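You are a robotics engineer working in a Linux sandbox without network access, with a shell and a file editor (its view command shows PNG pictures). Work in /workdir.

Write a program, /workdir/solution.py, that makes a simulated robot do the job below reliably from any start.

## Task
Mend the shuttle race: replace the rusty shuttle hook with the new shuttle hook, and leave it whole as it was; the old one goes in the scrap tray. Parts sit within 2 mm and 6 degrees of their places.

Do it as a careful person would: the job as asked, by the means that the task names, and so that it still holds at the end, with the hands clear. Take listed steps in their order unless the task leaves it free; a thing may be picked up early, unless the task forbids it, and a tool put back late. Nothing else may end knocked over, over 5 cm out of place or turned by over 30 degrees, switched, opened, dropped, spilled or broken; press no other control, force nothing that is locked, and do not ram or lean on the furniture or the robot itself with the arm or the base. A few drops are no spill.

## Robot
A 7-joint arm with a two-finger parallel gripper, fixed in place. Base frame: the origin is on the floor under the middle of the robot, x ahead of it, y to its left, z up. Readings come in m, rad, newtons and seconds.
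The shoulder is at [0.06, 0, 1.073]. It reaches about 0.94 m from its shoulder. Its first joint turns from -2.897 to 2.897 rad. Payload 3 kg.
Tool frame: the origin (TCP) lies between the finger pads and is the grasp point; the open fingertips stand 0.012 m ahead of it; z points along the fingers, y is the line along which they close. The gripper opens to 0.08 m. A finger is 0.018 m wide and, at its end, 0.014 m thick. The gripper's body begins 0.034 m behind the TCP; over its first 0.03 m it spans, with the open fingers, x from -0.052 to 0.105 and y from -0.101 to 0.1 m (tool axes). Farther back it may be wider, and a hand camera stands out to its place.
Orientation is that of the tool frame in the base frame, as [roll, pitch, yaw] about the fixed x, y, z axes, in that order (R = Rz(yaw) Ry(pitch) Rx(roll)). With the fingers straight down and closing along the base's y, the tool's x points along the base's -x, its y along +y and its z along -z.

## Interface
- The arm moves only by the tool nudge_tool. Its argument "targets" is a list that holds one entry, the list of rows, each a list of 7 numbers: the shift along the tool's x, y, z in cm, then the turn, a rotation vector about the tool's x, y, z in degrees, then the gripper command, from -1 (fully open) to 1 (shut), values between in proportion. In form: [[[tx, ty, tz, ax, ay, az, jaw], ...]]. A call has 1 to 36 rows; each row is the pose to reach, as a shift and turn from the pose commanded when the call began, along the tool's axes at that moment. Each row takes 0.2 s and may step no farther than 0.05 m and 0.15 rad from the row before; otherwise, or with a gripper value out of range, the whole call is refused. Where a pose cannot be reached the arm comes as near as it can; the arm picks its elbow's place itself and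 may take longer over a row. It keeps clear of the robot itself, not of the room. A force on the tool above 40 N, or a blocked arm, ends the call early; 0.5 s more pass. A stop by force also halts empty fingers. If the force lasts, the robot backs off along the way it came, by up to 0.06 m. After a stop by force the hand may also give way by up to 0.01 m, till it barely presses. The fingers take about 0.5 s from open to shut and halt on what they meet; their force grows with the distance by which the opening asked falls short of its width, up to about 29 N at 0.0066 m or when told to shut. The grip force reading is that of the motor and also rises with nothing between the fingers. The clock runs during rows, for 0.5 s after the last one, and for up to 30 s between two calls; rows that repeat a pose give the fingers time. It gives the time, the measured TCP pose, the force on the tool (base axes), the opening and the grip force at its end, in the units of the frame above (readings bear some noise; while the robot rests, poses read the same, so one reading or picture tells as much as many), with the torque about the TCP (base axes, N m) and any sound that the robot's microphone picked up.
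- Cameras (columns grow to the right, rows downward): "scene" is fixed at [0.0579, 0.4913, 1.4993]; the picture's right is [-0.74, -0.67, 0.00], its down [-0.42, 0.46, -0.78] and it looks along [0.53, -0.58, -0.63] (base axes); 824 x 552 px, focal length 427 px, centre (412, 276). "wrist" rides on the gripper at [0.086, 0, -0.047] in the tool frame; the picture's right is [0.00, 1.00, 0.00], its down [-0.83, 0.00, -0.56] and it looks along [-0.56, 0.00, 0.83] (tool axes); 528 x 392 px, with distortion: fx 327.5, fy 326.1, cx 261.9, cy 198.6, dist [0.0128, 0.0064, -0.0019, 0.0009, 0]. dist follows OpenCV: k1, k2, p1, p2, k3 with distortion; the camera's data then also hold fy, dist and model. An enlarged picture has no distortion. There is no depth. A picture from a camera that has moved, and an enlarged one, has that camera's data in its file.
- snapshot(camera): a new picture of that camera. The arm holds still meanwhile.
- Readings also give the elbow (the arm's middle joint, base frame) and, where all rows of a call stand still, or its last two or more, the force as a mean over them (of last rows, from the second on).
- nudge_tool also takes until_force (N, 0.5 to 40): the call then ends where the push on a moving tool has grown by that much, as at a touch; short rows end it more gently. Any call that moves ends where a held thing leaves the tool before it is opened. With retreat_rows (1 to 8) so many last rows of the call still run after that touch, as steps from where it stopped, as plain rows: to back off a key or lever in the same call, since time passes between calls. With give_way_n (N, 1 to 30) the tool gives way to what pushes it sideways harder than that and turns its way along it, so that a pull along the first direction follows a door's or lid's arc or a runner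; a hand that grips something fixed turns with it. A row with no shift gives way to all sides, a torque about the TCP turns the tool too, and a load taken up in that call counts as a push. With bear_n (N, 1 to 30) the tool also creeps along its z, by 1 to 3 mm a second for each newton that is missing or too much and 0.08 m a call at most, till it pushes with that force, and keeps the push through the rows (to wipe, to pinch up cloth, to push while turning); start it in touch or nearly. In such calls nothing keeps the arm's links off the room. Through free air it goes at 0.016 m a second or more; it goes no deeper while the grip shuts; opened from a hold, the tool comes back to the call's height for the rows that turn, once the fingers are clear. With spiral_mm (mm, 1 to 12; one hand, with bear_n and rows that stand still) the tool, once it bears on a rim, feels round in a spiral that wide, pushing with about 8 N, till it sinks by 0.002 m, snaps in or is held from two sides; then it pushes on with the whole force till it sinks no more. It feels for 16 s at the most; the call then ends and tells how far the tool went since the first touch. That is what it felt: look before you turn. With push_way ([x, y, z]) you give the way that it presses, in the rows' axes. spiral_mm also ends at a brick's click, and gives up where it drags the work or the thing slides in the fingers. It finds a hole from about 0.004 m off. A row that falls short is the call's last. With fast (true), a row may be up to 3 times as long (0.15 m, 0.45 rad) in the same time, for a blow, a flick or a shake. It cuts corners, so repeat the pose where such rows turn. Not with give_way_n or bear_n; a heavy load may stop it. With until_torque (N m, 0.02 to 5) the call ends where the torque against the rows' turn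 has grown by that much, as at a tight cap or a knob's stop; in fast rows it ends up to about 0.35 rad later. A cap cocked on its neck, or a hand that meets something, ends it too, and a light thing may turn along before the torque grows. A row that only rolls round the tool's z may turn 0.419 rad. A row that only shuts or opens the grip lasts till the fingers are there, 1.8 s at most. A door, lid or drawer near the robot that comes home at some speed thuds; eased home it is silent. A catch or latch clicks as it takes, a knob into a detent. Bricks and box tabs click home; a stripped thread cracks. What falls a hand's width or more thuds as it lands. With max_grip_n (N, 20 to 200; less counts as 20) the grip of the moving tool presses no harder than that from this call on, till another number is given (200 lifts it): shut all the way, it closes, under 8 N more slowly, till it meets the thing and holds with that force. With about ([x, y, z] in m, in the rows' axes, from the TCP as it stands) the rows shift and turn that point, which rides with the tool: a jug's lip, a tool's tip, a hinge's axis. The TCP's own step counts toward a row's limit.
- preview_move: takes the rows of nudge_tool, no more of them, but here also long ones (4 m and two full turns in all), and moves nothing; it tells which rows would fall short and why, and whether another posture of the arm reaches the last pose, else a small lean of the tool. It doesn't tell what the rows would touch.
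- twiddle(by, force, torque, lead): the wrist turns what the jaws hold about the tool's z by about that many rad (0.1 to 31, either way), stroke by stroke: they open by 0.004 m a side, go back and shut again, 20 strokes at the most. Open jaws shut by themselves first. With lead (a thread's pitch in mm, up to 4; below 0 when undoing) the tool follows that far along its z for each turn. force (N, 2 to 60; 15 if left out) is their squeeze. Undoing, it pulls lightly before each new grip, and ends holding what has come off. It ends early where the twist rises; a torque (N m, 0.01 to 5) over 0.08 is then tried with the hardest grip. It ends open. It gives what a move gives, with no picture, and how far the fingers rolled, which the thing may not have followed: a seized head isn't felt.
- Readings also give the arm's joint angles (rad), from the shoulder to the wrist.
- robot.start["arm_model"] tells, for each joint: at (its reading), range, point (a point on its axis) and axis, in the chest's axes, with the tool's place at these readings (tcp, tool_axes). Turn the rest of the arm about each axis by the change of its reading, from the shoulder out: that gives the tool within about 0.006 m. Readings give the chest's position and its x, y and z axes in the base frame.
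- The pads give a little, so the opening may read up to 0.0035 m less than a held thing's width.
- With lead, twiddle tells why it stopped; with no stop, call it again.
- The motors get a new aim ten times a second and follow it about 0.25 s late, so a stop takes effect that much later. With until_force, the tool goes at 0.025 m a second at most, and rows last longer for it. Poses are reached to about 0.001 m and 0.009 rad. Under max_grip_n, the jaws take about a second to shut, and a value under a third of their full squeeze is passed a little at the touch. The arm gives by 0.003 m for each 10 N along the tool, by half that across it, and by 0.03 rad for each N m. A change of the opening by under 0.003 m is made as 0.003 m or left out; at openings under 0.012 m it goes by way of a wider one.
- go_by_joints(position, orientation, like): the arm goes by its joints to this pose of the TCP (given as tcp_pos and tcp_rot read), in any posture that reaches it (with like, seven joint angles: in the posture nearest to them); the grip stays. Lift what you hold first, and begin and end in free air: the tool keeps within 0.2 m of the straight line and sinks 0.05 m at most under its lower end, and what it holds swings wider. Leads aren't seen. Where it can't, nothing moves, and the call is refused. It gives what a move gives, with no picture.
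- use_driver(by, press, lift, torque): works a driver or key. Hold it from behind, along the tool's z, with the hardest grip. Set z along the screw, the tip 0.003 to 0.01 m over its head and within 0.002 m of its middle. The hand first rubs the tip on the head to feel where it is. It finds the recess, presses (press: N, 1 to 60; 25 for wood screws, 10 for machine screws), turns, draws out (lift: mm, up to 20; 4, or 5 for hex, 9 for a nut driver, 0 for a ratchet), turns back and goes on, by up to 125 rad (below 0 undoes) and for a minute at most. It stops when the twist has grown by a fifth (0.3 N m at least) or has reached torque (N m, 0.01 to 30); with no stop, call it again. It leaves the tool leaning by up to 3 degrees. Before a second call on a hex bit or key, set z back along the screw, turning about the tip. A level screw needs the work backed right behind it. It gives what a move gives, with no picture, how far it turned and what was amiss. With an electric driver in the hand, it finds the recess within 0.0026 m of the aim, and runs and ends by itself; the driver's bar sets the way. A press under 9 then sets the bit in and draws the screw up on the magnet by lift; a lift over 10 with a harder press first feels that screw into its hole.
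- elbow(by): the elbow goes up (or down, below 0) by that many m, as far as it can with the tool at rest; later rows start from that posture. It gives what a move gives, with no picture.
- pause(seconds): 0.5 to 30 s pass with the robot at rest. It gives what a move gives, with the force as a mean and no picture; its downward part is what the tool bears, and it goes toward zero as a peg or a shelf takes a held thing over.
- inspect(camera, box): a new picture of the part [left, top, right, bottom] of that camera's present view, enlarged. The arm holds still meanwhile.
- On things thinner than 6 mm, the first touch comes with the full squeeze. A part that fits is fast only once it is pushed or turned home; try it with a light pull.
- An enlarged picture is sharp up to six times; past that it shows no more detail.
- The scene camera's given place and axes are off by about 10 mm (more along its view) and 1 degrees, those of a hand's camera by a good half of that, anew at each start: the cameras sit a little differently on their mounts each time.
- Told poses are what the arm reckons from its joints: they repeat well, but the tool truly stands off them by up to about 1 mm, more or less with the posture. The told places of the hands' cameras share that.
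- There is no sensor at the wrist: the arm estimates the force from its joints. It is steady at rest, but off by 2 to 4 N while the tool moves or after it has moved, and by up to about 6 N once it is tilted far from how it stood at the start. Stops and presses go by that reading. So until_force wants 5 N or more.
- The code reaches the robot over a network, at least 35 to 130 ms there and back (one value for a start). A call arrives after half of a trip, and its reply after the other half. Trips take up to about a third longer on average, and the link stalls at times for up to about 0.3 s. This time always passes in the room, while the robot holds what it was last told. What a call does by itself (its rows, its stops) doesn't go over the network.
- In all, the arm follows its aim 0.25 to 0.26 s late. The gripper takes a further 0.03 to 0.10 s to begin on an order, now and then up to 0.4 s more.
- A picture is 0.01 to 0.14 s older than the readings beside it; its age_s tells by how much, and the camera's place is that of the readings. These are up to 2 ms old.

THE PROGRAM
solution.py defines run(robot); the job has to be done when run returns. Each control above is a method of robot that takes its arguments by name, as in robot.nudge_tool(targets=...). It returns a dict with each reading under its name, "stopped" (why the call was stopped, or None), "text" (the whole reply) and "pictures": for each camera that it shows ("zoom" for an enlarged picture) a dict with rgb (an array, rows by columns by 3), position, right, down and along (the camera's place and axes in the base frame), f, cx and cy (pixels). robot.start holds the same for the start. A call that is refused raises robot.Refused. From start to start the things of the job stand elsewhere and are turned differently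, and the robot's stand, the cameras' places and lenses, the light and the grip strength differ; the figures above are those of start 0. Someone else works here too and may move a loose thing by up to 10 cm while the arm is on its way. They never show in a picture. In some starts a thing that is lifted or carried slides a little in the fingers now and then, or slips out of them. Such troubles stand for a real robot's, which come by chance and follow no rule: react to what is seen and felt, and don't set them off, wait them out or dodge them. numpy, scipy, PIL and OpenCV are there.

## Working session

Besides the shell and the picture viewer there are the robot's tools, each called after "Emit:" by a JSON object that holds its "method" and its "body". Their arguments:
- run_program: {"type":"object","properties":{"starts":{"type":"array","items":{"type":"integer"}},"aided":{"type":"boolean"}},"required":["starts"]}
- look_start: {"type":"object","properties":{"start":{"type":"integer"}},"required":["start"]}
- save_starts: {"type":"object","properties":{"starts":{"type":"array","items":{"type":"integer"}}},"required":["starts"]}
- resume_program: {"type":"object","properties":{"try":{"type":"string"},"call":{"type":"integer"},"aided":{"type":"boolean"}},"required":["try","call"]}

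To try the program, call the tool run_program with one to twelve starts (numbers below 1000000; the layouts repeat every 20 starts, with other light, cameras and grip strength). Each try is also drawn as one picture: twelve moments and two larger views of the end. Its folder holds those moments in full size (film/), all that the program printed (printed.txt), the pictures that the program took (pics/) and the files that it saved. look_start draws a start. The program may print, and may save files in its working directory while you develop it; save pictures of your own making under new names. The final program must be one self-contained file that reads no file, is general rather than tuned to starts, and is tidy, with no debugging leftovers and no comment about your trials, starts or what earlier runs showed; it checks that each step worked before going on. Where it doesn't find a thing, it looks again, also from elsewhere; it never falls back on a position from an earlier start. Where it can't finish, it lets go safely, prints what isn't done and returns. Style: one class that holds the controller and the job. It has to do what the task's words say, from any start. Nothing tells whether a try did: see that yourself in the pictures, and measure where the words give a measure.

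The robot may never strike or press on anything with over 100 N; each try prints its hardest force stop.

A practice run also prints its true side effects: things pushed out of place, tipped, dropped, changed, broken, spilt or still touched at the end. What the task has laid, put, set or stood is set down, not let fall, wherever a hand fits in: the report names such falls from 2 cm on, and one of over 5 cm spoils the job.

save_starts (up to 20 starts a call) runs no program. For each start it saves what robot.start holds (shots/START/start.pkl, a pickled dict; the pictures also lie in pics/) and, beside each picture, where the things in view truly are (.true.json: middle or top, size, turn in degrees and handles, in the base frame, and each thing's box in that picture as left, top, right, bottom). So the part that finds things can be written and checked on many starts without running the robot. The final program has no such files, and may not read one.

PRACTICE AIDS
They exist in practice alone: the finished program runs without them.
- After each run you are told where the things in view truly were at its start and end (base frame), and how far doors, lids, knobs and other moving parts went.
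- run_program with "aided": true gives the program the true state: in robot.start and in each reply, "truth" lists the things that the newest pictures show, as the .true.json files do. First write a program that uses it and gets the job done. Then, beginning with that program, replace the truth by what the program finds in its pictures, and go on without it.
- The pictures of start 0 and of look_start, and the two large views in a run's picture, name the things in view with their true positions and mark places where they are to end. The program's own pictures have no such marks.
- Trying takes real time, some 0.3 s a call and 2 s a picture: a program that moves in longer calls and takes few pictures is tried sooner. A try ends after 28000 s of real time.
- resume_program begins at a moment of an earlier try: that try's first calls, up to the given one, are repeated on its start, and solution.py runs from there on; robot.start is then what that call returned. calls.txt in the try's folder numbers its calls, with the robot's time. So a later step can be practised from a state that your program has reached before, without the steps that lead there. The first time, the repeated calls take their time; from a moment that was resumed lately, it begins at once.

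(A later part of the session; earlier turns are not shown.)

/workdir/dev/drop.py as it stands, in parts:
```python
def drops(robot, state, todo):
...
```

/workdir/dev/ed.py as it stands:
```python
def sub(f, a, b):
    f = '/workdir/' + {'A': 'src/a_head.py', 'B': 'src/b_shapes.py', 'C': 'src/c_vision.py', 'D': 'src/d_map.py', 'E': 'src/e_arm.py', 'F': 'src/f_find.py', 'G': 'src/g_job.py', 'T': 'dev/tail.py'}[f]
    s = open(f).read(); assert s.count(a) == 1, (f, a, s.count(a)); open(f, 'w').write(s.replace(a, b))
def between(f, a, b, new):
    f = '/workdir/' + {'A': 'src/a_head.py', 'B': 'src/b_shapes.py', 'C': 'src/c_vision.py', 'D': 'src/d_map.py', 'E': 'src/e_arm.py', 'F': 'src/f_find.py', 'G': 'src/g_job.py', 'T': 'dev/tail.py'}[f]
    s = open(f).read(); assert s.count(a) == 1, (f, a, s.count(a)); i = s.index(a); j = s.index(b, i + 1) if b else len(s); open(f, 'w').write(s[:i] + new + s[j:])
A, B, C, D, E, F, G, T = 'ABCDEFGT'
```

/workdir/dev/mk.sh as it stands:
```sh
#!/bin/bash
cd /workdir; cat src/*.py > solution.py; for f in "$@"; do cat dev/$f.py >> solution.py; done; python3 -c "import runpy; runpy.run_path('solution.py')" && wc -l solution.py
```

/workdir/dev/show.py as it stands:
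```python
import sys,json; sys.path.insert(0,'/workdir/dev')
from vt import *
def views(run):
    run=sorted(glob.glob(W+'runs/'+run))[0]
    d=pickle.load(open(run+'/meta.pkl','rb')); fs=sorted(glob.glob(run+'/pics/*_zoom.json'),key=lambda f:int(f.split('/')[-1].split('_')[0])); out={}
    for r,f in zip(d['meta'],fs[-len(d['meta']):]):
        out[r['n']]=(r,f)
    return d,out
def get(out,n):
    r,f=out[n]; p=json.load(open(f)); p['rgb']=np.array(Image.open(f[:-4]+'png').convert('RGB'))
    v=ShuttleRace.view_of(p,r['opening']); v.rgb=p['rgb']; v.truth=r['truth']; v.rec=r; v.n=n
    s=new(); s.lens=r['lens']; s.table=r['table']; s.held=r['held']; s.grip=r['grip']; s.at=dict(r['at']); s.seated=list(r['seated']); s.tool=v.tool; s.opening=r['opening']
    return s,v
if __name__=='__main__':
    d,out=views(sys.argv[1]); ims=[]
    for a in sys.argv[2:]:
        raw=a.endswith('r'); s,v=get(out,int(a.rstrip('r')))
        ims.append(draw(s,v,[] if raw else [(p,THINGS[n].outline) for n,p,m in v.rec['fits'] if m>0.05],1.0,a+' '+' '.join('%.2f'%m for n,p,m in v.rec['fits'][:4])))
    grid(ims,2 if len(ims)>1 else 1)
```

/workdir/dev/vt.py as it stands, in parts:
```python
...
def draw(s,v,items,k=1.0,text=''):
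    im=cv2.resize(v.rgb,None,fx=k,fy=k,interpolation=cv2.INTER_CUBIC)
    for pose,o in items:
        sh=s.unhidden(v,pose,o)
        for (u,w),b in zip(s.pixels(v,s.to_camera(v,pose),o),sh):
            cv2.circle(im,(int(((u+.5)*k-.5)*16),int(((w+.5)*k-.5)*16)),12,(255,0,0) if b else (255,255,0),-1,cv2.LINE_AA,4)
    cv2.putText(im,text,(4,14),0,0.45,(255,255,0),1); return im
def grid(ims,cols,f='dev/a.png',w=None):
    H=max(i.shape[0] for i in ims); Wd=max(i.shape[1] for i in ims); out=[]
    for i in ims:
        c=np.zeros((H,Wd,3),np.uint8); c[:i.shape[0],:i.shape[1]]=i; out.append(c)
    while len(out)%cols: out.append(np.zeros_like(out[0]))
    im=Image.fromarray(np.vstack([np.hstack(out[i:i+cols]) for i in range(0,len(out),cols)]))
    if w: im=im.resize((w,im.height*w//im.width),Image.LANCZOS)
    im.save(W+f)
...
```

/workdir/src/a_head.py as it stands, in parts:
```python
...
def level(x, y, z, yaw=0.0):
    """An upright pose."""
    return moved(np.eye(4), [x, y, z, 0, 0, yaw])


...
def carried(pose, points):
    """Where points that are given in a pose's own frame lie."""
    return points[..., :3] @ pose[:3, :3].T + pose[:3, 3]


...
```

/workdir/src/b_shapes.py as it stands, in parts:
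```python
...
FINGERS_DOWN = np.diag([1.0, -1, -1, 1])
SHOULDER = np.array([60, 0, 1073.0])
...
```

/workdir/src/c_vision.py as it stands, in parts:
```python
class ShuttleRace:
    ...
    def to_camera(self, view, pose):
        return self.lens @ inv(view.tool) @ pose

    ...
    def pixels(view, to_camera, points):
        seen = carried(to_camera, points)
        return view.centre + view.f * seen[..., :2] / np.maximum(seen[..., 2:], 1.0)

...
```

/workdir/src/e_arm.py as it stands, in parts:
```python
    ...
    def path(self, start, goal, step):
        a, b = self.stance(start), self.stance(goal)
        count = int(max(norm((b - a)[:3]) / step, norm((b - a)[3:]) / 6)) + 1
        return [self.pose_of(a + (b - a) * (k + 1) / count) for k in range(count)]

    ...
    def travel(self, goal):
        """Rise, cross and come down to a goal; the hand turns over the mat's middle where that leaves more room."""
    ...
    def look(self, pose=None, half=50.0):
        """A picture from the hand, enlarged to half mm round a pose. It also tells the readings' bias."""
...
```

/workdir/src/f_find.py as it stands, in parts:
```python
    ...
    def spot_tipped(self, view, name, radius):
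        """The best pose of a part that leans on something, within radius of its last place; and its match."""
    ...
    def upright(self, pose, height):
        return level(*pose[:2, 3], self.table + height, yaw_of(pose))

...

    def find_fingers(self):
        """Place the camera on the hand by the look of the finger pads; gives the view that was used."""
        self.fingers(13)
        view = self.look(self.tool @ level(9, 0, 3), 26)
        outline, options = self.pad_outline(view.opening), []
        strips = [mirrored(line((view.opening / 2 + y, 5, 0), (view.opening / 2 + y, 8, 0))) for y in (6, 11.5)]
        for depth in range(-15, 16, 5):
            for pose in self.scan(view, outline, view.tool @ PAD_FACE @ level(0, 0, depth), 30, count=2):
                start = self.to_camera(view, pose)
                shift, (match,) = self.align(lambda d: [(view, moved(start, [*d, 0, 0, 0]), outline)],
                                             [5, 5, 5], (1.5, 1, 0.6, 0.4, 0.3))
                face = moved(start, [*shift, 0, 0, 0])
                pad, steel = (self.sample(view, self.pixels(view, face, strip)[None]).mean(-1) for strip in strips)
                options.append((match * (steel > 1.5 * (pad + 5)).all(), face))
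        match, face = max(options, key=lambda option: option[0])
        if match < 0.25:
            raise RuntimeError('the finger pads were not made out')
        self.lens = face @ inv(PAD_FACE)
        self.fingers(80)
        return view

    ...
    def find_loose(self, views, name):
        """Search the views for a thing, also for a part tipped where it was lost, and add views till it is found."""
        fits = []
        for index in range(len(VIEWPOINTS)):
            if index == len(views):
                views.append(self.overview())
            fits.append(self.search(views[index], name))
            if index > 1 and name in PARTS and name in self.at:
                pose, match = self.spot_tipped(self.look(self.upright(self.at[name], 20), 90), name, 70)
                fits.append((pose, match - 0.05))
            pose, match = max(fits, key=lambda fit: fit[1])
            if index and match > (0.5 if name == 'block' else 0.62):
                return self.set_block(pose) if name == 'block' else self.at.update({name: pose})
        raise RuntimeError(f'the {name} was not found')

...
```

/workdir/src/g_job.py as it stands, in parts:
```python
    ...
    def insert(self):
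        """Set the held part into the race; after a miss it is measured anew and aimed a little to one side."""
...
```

View /workdir/dev/a.png

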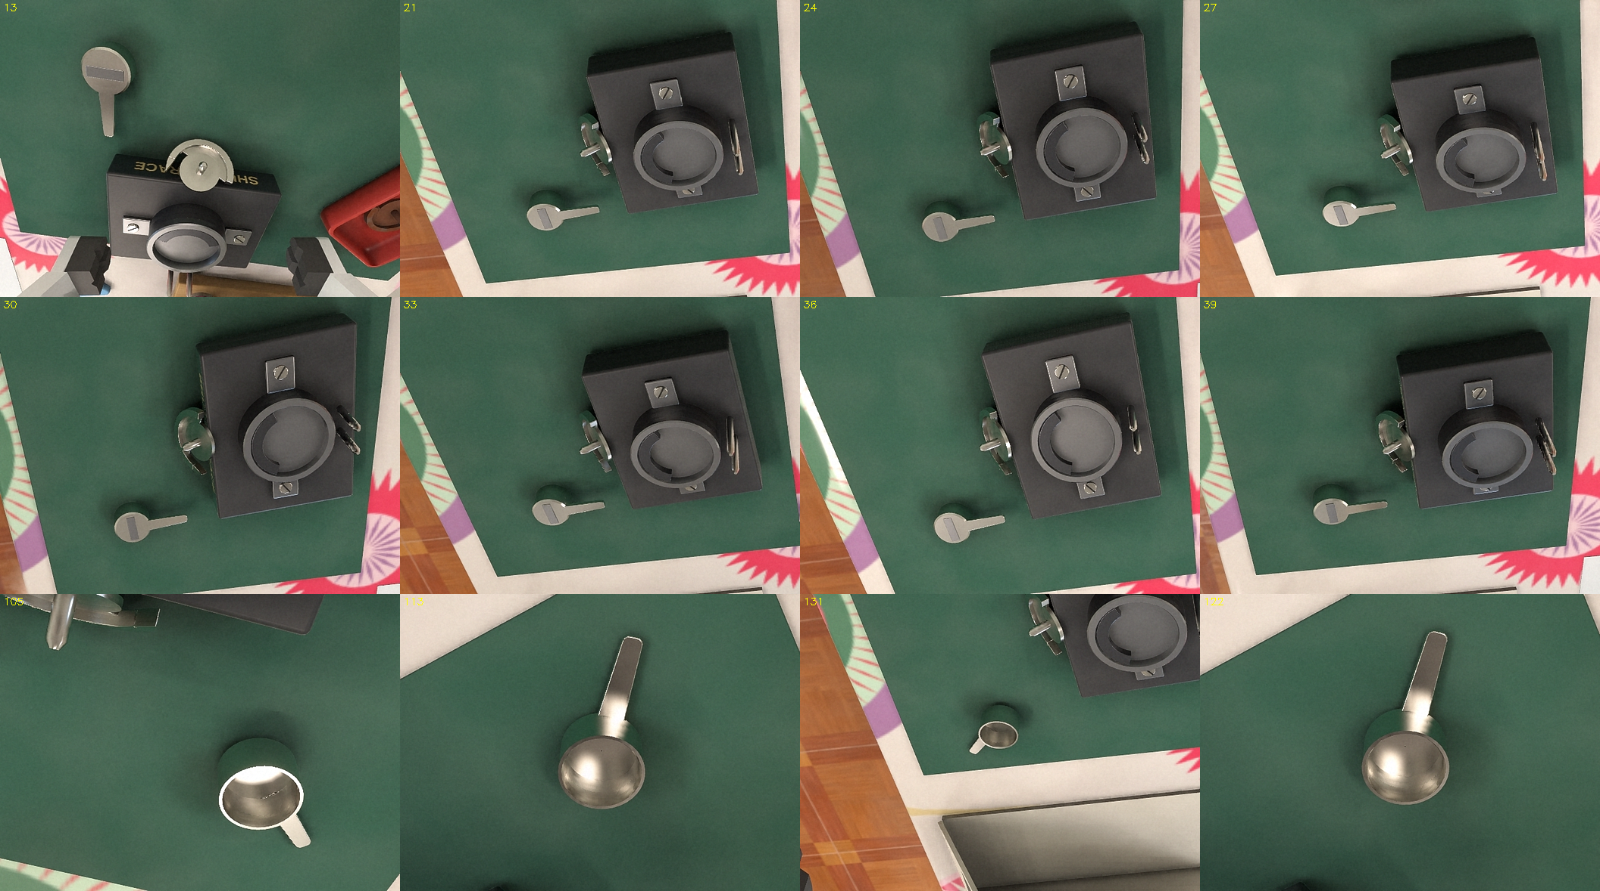

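```bash
cd /workdir; cat > /tmp/p.py <<'EOF'
import sys; sys.path.insert(0,'/workdir/dev')
from ed import *
sub(F, "    def find_fingers(self):\n", '''    def side_view(self, pose, side):
        """A near view round a pose, with the camera to one side of it; 180 is the side of the shoulder."""
        bearing, reach = self.bearing(pose), min(norm(pose[:2, 3] - SHOULDER[:2]), 780)
        self.travel(level(*SHOULDER[:2], self.table + 120, bearing) @ level(reach, 0, 0, side) @ FINGERS_DOWN)
        return self.look(self.upright(pose, 20), 80)

    def find_fingers(self):
''')
sub(F, "self.spot_tipped(self.look(self.upright(self.at[name], 20), 90), name, 70)", "self.spot_tipped(self.side_view(self.at[name], 90 + 90 * (index % 4)), name, 70)")
EOF
python3 /tmp/p.py; cat > dev/e1.py <<'EOF'
def run(robot):
    drops(robot, '056_start231/state102.pkl', [('new hook', 'block', 0, -48), ('new hook', 'block', 62, 10), ('new hook', 'tray', 44, 0), ('new hook', 'block', -20, -46), ('new hook', 'block', 30, 20), ('race ring', 'block', 0, -55), ('race ring', 'tray', 50, 0), ('bobbin', 'block', 57, -20)])
EOF
dev/mk.sh tail res drop e1
```

```text
1392 solution.py
```

Emit:
{"method": "resume_program", "body": {"try": "056_start231", "call": 102, "aided": true}}

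```text
start 231: the program ran to its end; ended at 1951 s after 552 calls; force stops 0; side effects: none; picture: runs/059_start231/film.png
truly, at the start (base frame, m): race block middle [0.118, 0.701, 0.804], turned 93.0 degrees; new shuttle hook middle [0.253, 0.655, 0.784], turned -87.0 degrees; race ring middle [0.118, 0.701, 0.816], turned 93.0 degrees; bobbin case middle [0.106, 0.7, 0.823], turned 93.0 degrees; rusty shuttle hook middle [0.114, 0.7, 0.82], turned 93.0 degrees; race scrap top [0.151, 0.547, 0.781], turned -31.0 degrees; scrap tray middle [0.151, 0.547, 0.787], turned -31.0 degrees
truly, at the end (base frame, m): race block middle [0.118, 0.701, 0.804], turned 93.0 degrees; new shuttle hook middle [0.084, 0.775, 0.782], turned -11.0 degrees; green bobbin middle [0.132, 0.781, 0.783], turned -86.0 degrees; race ring middle [0.242, 0.491, 0.782], turned 41.0 degrees; bobbin case middle [0.169, 0.809, 0.785], turned 86.0 degrees; rusty shuttle hook middle [0.147, 0.545, 0.788], turned 93.0 degrees; race scrap top [0.151, 0.547, 0.781], turned -31.0 degrees; tailor's chalk middle [-0.019, 0.78, 0.778], turned -70.0 degrees; thread spool middle [-0.006, 0.662, 0.809], turned 18.0 degrees; thread spool middle [-0.054, 0.662, 0.809], turned 135.0 degrees; scrap tray middle [0.151, 0.547, 0.787], turned -31.0 degrees; thread spool middle [-0.054, 0.614, 0.809], turned -127.0 degrees; spool rack middle [-0.03, 0.59, 0.798], turned -90.0 degrees; leaflet middle [0.181, 1.088, 0.908], turned 90.0 degrees
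Setback: the new hook is not where it was.
Setback: the new hook is not where it was.
Setback: the new hook is not where it was.
Setback: the new hook is not where it was.
Setback: the new hook was not found.
Setback: the new hook is not where it was.
Setback: the new hook was not found.
Setback: the new hook is not where it was.
Setback: the new hook is not where it was.
Setback: the new hook is not where it was.
Setback: the new hook is not where it was.
Setback: the new hook is not where it was.
Setback: the race ring is not where it was.
Setback: the race ring is not where it was.
Setback: the race ring is not where it was.
Setback: the race ring is not where it was.
Setback: the race ring is not where it was.
Setback: the race ring is not where it was.
Setback: the race ring is not where it was.
Setback: the race ring is not where it was.
```

```bash
cd /workdir; grep -E 'DROP|PRINT|PICK| tipped ' runs/059_start231/log.txt | cut -c1-170 | head -70
```

```text
  0   0.0 DROPTEST new hook block 0 -48
  2 131.5 PICK new hook [250.2 654.3 795.8 y13.0 t0.0] turn -170 room 15.0 reach 84.8
 12 146.1 DROPPED new hook block 0 -48 TRUE [168.8 701.9 776.0 y-89.0 t59]
 21 163.3  tipped 21 new hook 70 [166.0 701.4 796.3 y-88.9 t59.3] m 0.85 TRUE [168.8 701.9 776.0 y-89.0 t59]
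 23 176.0  tipped 23 new hook 20 [166.3 701.1 795.4 y-88.9 t59.6] m 0.89 TRUE [168.8 701.9 776.0 y-89.0 t59]
 23 176.0 PICK new hook [185.4 701.7 806.5 y0.6 t14.7] turn 180 room 12.8 reach 75.2
 42 211.7 DROPOK
 42 211.7 DROPTEST new hook block 62 10
 44 213.0 PICK new hook [197.1 696.0 796.0 y-155.1 t0.0] turn -160 room 12.1 reach 60.0
 55 231.8 DROPPED new hook block 62 10 TRUE [83.2 770.9 766.0 y-11.0 t153]
 66 260.5  tipped 66 new hook 70 [80.4 775.8 784.4 y150.6 t72.2] m 0.58 TRUE [83.2 770.9 766.0 y-11.0 t153]
 73 294.8  tipped 73 new hook 70 [84.5 776.1 785.6 y-137.3 t31.3] m 0.63 TRUE [83.2 770.9 766.0 y-11.0 t153]
 77 315.3  tipped 77 new hook 20 [124.9 700.2 820.3 y83.0 t1.5] m 0.46 TRUE [83.2 770.9 766.0 y-11.0 t153]
 77 315.3 PRINT Setback: the new hook is not where it was.
 86 339.8  tipped 86 new hook 70 [125.0 698.8 820.4 y83.7 t2.4] m 0.53 TRUE [83.2 770.9 766.0 y-11.0 t153]
 91 368.9  tipped 91 new hook 70 [125.7 693.1 803.8 y-90.9 t33.0] m 0.44 TRUE [83.2 770.9 766.0 y-11.0 t153]
 98 403.7  tipped 98 new hook 70 [137.9 696.7 807.6 y-146.8 t30.5] m 0.48 TRUE [83.2 770.9 766.0 y-11.0 t153]
104 433.5  tipped 104 new hook 70 [125.7 706.0 807.0 y-82.2 t18.8] m 0.43 TRUE [83.2 770.9 766.0 y-11.0 t153]
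110 455.9  tipped 110 new hook 70 [124.2 698.1 823.1 y-39.8 t6.7] m 0.46 TRUE [83.2 770.9 766.0 y-11.0 t153]
115 482.9  tipped 115 new hook 70 [123.5 700.0 817.3 y-113.2 t17.8] m 0.43 TRUE [83.2 770.9 766.0 y-11.0 t153]
122 518.5  tipped 122 new hook 70 [164.7 687.0 783.9 y-100.6 t68.7] m 0.51 TRUE [83.2 770.9 766.0 y-11.0 t153]
124 532.5  tipped 124 new hook 20 [115.9 700.3 820.7 y88.1 t82.9] m 0.47 TRUE [83.2 770.9 766.0 y-11.0 t153]
124 532.5 PRINT Setback: the new hook is not where it was.
135 558.8  tipped 135 new hook 70 [106.1 704.5 794.2 y84.6 t19.8] m 0.42 TRUE [83.2 770.9 766.0 y-11.0 t153]
140 587.9  tipped 140 new hook 70 [126.7 688.7 798.1 y-100.0 t35.2] m 0.43 TRUE [83.2 770.9 766.0 y-11.0 t153]
144 605.7  tipped 144 new hook 20 [123.2 698.2 822.1 y75.6 t75.8] m 0.42 TRUE [83.2 770.9 766.0 y-11.0 t153]
144 605.7 PRINT Setback: the new hook is not where it was.
153 628.9  tipped 153 new hook 70 [133.9 698.2 839.1 y85.7 t71.9] m 0.57 TRUE [83.2 770.9 766.0 y-11.0 t153]
155 643.6  tipped 155 new hook 20 [125.4 694.3 823.6 y-47.7 t2.5] m 0.42 TRUE [83.2 770.9 766.0 y-11.0 t153]
155 643.6 PRINT Setback: the new hook is not where it was.
164 667.4  tipped 164 new hook 70 [125.2 699.6 825.1 y85.3 t68.1] m 0.49 TRUE [83.2 770.9 766.0 y-11.0 t153]
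169 699.0  tipped 169 new hook 70 [114.8 702.1 815.8 y68.0 t18.2] m 0.40 TRUE [83.2 770.9 766.0 y-11.0 t153]
176 732.5  tipped 176 new hook 70 [156.7 694.5 784.6 y-142.5 t39.1] m 0.52 TRUE [83.2 770.9 766.0 y-11.0 t153]
182 763.9  tipped 182 new hook 70 [128.4 713.0 795.2 y-73.6 t37.1] m 0.48 TRUE [83.2 770.9 766.0 y-11.0 t153]
188 786.2  tipped 188 new hook 70 [123.7 698.2 822.2 y-40.5 t6.2] m 0.45 TRUE [83.2 770.9 766.0 y-11.0 t153]
193 813.4  tipped 193 new hook 70 [132.2 679.8 766.8 y-54.4 t83.2] m 0.49 TRUE [83.2 770.9 766.0 y-11.0 t153]
200 850.2  tipped 200 new hook 70 [106.5 700.2 830.4 y136.0 t71.0] m 0.50 TRUE [83.2 770.9 766.0 y-11.0 t153]
200 850.2 PRINT Setback: the new hook was not found.
209 881.2  tipped 209 new hook 20 [108.0 695.8 824.1 y83.6 t6.7] m 0.45 TRUE [83.2 770.9 766.0 y-11.0 t153]
209 881.2 PRINT Setback: the new hook is not where it was.
218 903.9  tipped 218 new hook 70 [122.2 699.2 819.2 y79.9 t2.1] m 0.52 TRUE [83.2 770.9 766.0 y-11.0 t153]
223 933.1  tipped 223 new hook 70 [124.2 698.3 814.6 y-114.0 t18.0] m 0.45 TRUE [83.2 770.9 766.0 y-11.0 t153]
230 968.3  tipped 230 new hook 70 [163.4 689.7 786.7 y-81.0 t67.0] m 0.52 TRUE [83.2 770.9 766.0 y-11.0 t153]
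236 997.3  tipped 236 new hook 70 [122.5 697.8 816.9 y-68.5 t16.3] m 0.41 TRUE [83.2 770.9 766.0 y-11.0 t153]
242 1020.0  tipped 242 new hook 70 [136.6 697.9 841.9 y-82.2 t69.9] m 0.47 TRUE [83.2 770.9 766.0 y-11.0 t153]
247 1047.5  tipped 247 new hook 70 [110.7 691.7 800.9 y55.1 t34.5] m 0.42 TRUE [83.2 770.9 766.0 y-11.0 t153]
256 1081.2  tipped 256 new hook 70 [116.0 696.5 816.9 y-178.1 t14.2] m 0.48 TRUE [83.2 770.9 766.0 y-11.0 t153]
256 1081.2 PRINT Setback: the new hook was not found.
265 1110.1  tipped 265 new hook 70 [114.8 698.4 810.7 y90.5 t43.0] m 0.42 TRUE [83.2 770.9 766.0 y-11.0 t153]
270 1138.5  tipped 270 new hook 70 [124.4 696.1 811.4 y-108.7 t20.2] m 0.42 TRUE [83.2 770.9 766.0 y-11.0 t153]
277 1172.1  tipped 277 new hook 70 [142.9 695.5 813.7 y-62.1 t63.7] m 0.50 TRUE [83.2 770.9 766.0 y-11.0 t153]
283 1201.7  tipped 283 new hook 70 [126.6 707.1 802.4 y-92.0 t35.9] m 0.43 TRUE [83.2 770.9 766.0 y-11.0 t153]
289 1222.4  tipped 289 new hook 70 [72.0 707.0 790.1 y101.4 t60.4] m 0.48 TRUE [83.2 770.9 766.0 y-11.0 t153]
294 1248.6  tipped 294 new hook 70 [110.2 692.3 801.2 y55.0 t32.3] m 0.43 TRUE [83.2 770.9 766.0 y-11.0 t153]
303 1281.3  tipped 303 new hook 70 [113.0 697.4 820.5 y156.8 t10.6] m 0.50 TRUE [83.2 770.9 766.0 y-11.0 t153]
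307 1297.8  tipped 307 new hook 20 [114.7 697.0 819.0 y170.9 t12.2] m 0.38 TRUE [83.2 770.9 766.0 y-11.0 t153]
307 1297.8 PRINT Setback: the new hook is not where it was.
318 1322.5  tipped 318 new hook 70 [57.3 671.6 809.1 y-107.5 t39.3] m 0.53 TRUE [83.2 770.9 766.0 y-11.0 t153]
323 1350.4  tipped 323 new hook 70 [130.7 681.4 771.6 y-50.6 t85.1] m 0.47 TRUE [83.2 770.9 766.0 y-11.0 t153]
327 1368.8  tipped 327 new hook 20 [118.5 709.8 807.2 y-84.0 t37.5] m 0.37 TRUE [83.2 770.9 766.0 y-11.0 t153]
327 1368.8 PRINT Setback: the new hook is not where it was.
336 1389.9  tipped 336 new hook 70 [121.5 699.7 822.6 y-80.7 t68.9] m 0.47 TRUE [83.2 770.9 766.0 y-11.0 t153]
341 1416.8  tipped 341 new hook 70 [123.9 699.9 816.5 y-114.1 t16.8] m 0.43 TRUE [83.2 770.9 766.0 y-11.0 t153]
350 1450.5  tipped 350 new hook 70 [162.7 685.8 785.9 y-102.6 t68.3] m 0.51 TRUE [83.2 770.9 766.0 y-11.0 t153]
352 1463.7  tipped 352 new hook 20 [113.0 699.9 819.5 y92.5 t1.6] m 0.49 TRUE [83.2 770.9 766.0 y-11.0 t153]
352 1463.7 PRINT Setback: the new hook is not where it was.
361 1496.5  tipped 361 new hook 20 [131.3 719.3 791.3 y-89.9 t22.2] m 0.38 TRUE [83.2 770.9 766.0 y-11.0 t153]
361 1496.5 PRINT Setback: the new hook is not where it was.
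372 1518.8  tipped 372 new hook 70 [123.0 698.5 821.0 y-41.2 t5.1] m 0.45 TRUE [83.2 770.9 766.0 y-11.0 t153]
379 1547.4  tipped 379 new hook 70 [111.0 693.4 803.5 y78.8 t34.9] m 0.41 TRUE [83.2 770.9 766.0 y-11.0 t153]
```

```bash
cd /workdir; grep -E 'DROP|PRINT|PICK| tipped |spot .*race ring' runs/059_start231/log.txt | awk '$1>385' | grep -v 'new hook\|ring 40\|ring 10\|ring 15\|ring 55' | cut -c1-160 | head -60
```

```text
400 1652.9 DROPTEST skip 0 0 0
400 1652.9 DROPTEST skip 0 0 0
400 1652.9 DROPTEST skip 0 0 0
400 1652.9 DROPTEST race ring block 0 -55
402 1661.5  spot 402 race ring 20 [239.1 519.5 776.7 y93.3 t0.0] m 0.86  TRUE [238.0 520.0 777.0 y93.0 t0]
402 1661.5 PICK race ring [239.0 519.5 790.2 y-6.7 t0.0] turn -10 room 15.0 reach 101.7
415 1679.3 DROPPED race ring block 0 -55 TRUE [174.0 704.0 777.0 y93.0 t36]
420 1687.6  spot 418 race ring 240 [176.8 708.7 776.9 y93.3 t0.0] m 0.40  TRUE [174.0 704.0 777.0 y93.0 t36]
420 1687.6  spot 420 race ring 240 [174.2 710.0 776.8 y93.3 t0.0] m 0.41  TRUE [174.0 704.0 777.0 y93.0 t36]
422 1690.8  spot 422 race ring 240 [165.5 653.3 776.9 y93.3 t0.0] m 0.00  TRUE [174.0 704.0 777.0 y93.0 t36]
424 1695.0  tipped 424 race ring 70 [171.2 703.2 794.0 y92.8 t36.6] m 0.77 TRUE [174.0 704.0 777.0 y93.0 t36]
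426 1700.2  spot 426 race ring 20 [170.9 703.2 793.9 y92.8 t35.6] m 0.88  TRUE [174.0 704.0 777.0 y93.0 t36]
426 1700.2  tipped 426 race ring 20 [170.9 703.2 793.9 y109.5 t35.4] m 0.89 TRUE [174.0 704.0 777.0 y93.0 t36]
426 1700.2 PICK race ring [180.6 703.8 807.5 y10.0 t11.2] turn 7 room 7.0 reach 85.9
444 1727.8  spot 444 race ring 20 [230.4 616.9 776.9 y78.6 t0.0] m 0.87  TRUE [230.0 618.0 777.0 y79.0 t0]
444 1727.8 DROPOK
444 1727.8 DROPTEST race ring tray 50 0
446 1729.0  spot 446 race ring 20 [230.4 616.7 776.8 y78.6 t0.0] m 0.87  TRUE [230.0 618.0 777.0 y79.0 t0]
446 1729.0 PICK race ring [230.4 616.7 790.3 y-1.4 t0.0] turn 10 room 15.0 reach 100.0
457 1743.7 DROPPED race ring tray 50 0 TRUE [242.0 491.0 777.0 y41.0 t180]
462 1751.4  spot 460 race ring 240 [240.8 489.1 776.8 y78.5 t0.0] m 0.78  TRUE [242.0 491.0 777.0 y41.0 t180]
462 1751.4  spot 462 race ring 240 [239.9 489.0 776.8 y78.5 t0.0] m 0.68  TRUE [242.0 491.0 777.0 y41.0 t180]
464 1755.7  spot 464 race ring 20 [241.7 490.4 777.2 y78.5 t0.0] m 0.42  TRUE [242.0 491.0 777.0 y41.0 t180]
464 1755.7  tipped 464 race ring 20 [241.2 494.7 781.2 y78.2 t72.6] m 0.48 TRUE [242.0 491.0 777.0 y41.0 t180]
464 1755.7 PRINT Setback: the race ring is not where it was.
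469 1764.0  spot 467 race ring 240 [163.4 653.5 776.9 y78.5 t0.0] m 0.00  TRUE [242.0 491.0 777.0 y41.0 t180]
469 1764.0  spot 469 race ring 240 [240.1 488.0 776.9 y78.5 t0.0] m 0.72  TRUE [242.0 491.0 777.0 y41.0 t180]
471 1768.3  spot 471 race ring 20 [242.1 490.9 777.1 y78.5 t0.0] m 0.35  TRUE [242.0 491.0 777.0 y41.0 t180]
471 1768.3  tipped 471 race ring 20 [238.9 496.8 776.5 y49.2 t71.3] m 0.51 TRUE [242.0 491.0 777.0 y41.0 t180]
471 1768.3 PRINT Setback: the race ring is not where it was.
476 1776.8  spot 474 race ring 240 [161.5 653.1 776.9 y78.5 t0.0] m 0.00  TRUE [242.0 491.0 777.0 y41.0 t180]
476 1776.8  spot 476 race ring 240 [239.1 488.9 776.8 y78.5 t0.0] m 0.60  TRUE [242.0 491.0 777.0 y41.0 t180]
478 1780.6  spot 478 race ring 240 [160.5 652.6 776.9 y78.5 t0.0] m 0.00  TRUE [242.0 491.0 777.0 y41.0 t180]
480 1784.5  tipped 480 race ring 70 [235.2 493.2 772.7 y86.2 t56.5] m 0.67 TRUE [242.0 491.0 777.0 y41.0 t180]
482 1791.3  spot 482 race ring 240 [241.0 488.0 776.8 y78.5 t0.0] m 0.79  TRUE [242.0 491.0 777.0 y41.0 t180]
485 1798.9  tipped 485 race ring 70 [240.8 486.4 779.7 y82.0 t58.8] m 0.67 TRUE [242.0 491.0 777.0 y41.0 t180]
487 1804.7  spot 487 race ring 20 [241.8 490.6 777.2 y78.5 t0.0] m 0.43  TRUE [242.0 491.0 777.0 y41.0 t180]
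487 1804.7  tipped 487 race ring 20 [237.9 489.3 780.9 y101.5 t70.3] m 0.52 TRUE [242.0 491.0 777.0 y41.0 t180]
487 1804.7 PRINT Setback: the race ring is not where it was.
492 1814.6  spot 490 race ring 240 [240.3 489.0 776.8 y78.5 t0.0] m 0.76  TRUE [242.0 491.0 777.0 y41.0 t180]
492 1814.6  spot 492 race ring 240 [240.9 488.7 776.8 y78.5 t0.0] m 0.78  TRUE [242.0 491.0 777.0 y41.0 t180]
494 1819.1  spot 494 race ring 20 [241.7 489.8 777.2 y78.5 t0.0] m 0.41  TRUE [242.0 491.0 777.0 y41.0 t180]
494 1819.1  tipped 494 race ring 20 [236.5 494.4 776.4 y58.5 t71.3] m 0.53 TRUE [242.0 491.0 777.0 y41.0 t180]
494 1819.1 PRINT Setback: the race ring is not where it was.
499 1827.5  spot 497 race ring 240 [239.9 489.0 776.9 y78.5 t0.0] m 0.71  TRUE [242.0 491.0 777.0 y41.0 t180]
499 1827.5  spot 499 race ring 240 [161.7 653.2 776.9 y78.5 t0.0] m 0.00  TRUE [242.0 491.0 777.0 y41.0 t180]
501 1832.7  spot 501 race ring 20 [241.5 490.6 777.0 y78.5 t0.0] m 0.34  TRUE [242.0 491.0 777.0 y41.0 t180]
501 1832.7  tipped 501 race ring 20 [235.1 493.0 776.0 y75.1 t69.2] m 0.53 TRUE [242.0 491.0 777.0 y41.0 t180]
501 1832.7 PRINT Setback: the race ring is not where it was.
506 1842.2  spot 504 race ring 240 [239.0 487.9 776.9 y78.5 t0.0] m 0.71  TRUE [242.0 491.0 777.0 y41.0 t180]
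506 1842.2  spot 506 race ring 240 [162.1 653.8 776.9 y78.5 t0.0] m 0.00  TRUE [242.0 491.0 777.0 y41.0 t180]
508 1847.0  spot 508 race ring 20 [242.5 491.0 777.2 y78.5 t0.0] m 0.37  TRUE [242.0 491.0 777.0 y41.0 t180]
508 1847.0  tipped 508 race ring 20 [246.2 492.1 782.0 y102.3 t73.2] m 0.55 TRUE [242.0 491.0 777.0 y41.0 t180]
508 1847.0 PRINT Setback: the race ring is not where it was.
513 1855.9  spot 511 race ring 240 [238.7 488.5 776.8 y78.5 t0.0] m 0.62  TRUE [242.0 491.0 777.0 y41.0 t180]
513 1855.9  spot 513 race ring 240 [160.4 652.8 776.9 y78.5 t0.0] m 0.00  TRUE [242.0 491.0 777.0 y41.0 t180]
515 1861.3  spot 515 race ring 20 [242.0 490.7 777.7 y78.5 t0.0] m 0.50  TRUE [242.0 491.0 777.0 y41.0 t180]
515 1861.3  tipped 515 race ring 20 [246.6 490.7 781.5 y88.3 t73.1] m 0.55 TRUE [242.0 491.0 777.0 y41.0 t180]
515 1861.3 PRINT Setback: the race ring is not where it was.
520 1870.4  spot 518 race ring 240 [241.4 488.1 776.8 y78.5 t0.0] m 0.79  TRUE [242.0 491.0 777.0 y41.0 t180]
```

```bash
cd /workdir; cp -r src dev/src_059; python3 - <<'EOF'
import sys; sys.path.insert(0,'/workdir/dev')
from show import *
d,out=views('059*'); ims=[]
for n in (66,73,55,464,480,462):
    s,v=get(out,n); im=draw(s,v,[],1.0,str(n))
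    t=v.truth.get('new shuttle hook' if n<100 else 'race ring'); print(n,t)
    c=np.array(t['centre'])*1000; u,w=s.pixels(v,s.to_camera(v,np.eye(4)),c[None])[0]; z=carried(s.to_camera(v,np.eye(4)),c[None])[0,2]; h=v.f*(32 if n<100 else 42)/z
    im=cv2.getRectSubPix(v.rgb,(int(2*h),int(2*h)),(float(u),float(w))); ims.append(cv2.resize(im,(400,400),interpolation=cv2.INTER_CUBIC))
grid(ims,3)
EOF
```

```text
66 {'name': 'new shuttle hook', 'centre': [0.084, 0.775, 0.782], 'size': [0.042, 0.033, 0.014], 'yaw': -11.0, 'tilt': 153, 'foot_top_z': [0.766, 0.798]}
73 {'name': 'new shuttle hook', 'centre': [0.084, 0.775, 0.782], 'size': [0.042, 0.033, 0.014], 'yaw': -11.0, 'tilt': 153, 'foot_top_z': [0.766, 0.798]}
55 {'name': 'new shuttle hook', 'centre': [0.084, 0.775, 0.782], 'size': [0.042, 0.033, 0.014], 'yaw': -11.0, 'tilt': 153, 'foot_top_z': [0.766, 0.798]}
464 {'name': 'race ring', 'centre': [0.242, 0.491, 0.782], 'size': [0.058, 0.058, 0.01], 'yaw': 41.0, 'tilt': 180, 'foot_top_z': [0.777, 0.787]}
480 {'name': 'race ring', 'centre': [0.242, 0.491, 0.782], 'size': [0.058, 0.058, 0.01], 'yaw': 41.0, 'tilt': 180, 'foot_top_z': [0.777, 0.787]}
462 {'name': 'race ring', 'centre': [0.242, 0.491, 0.782], 'size': [0.058, 0.058, 0.01], 'yaw': 41.0, 'tilt': 180, 'foot_top_z': [0.777, 0.787]}
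```

View /workdir/dev/a.png

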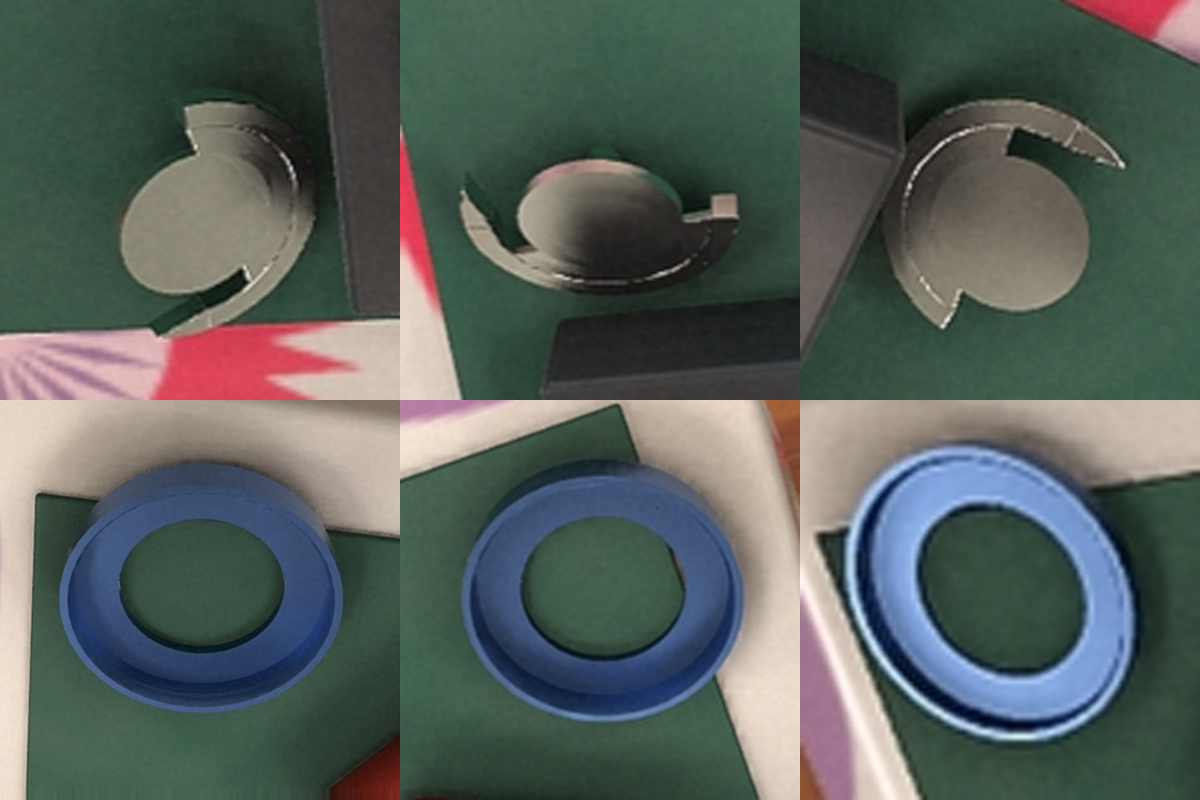

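```bash
cd /workdir && dev/mk.sh && awk 'length>120' solution.py; wc -l solution.py; python3 -m pyflakes solution.py 2>&1 | head; cat dev/mk.sh
```

```text
1269 solution.py
1269 solution.py
python3.13: No module named pyflakes
#!/bin/bash
cd /workdir; cat src/*.py > solution.py; for f in "$@"; do cat dev/$f.py >> solution.py; done; python3 -c "import runpy; runpy.run_path('solution.py')" && wc -l solution.py
```

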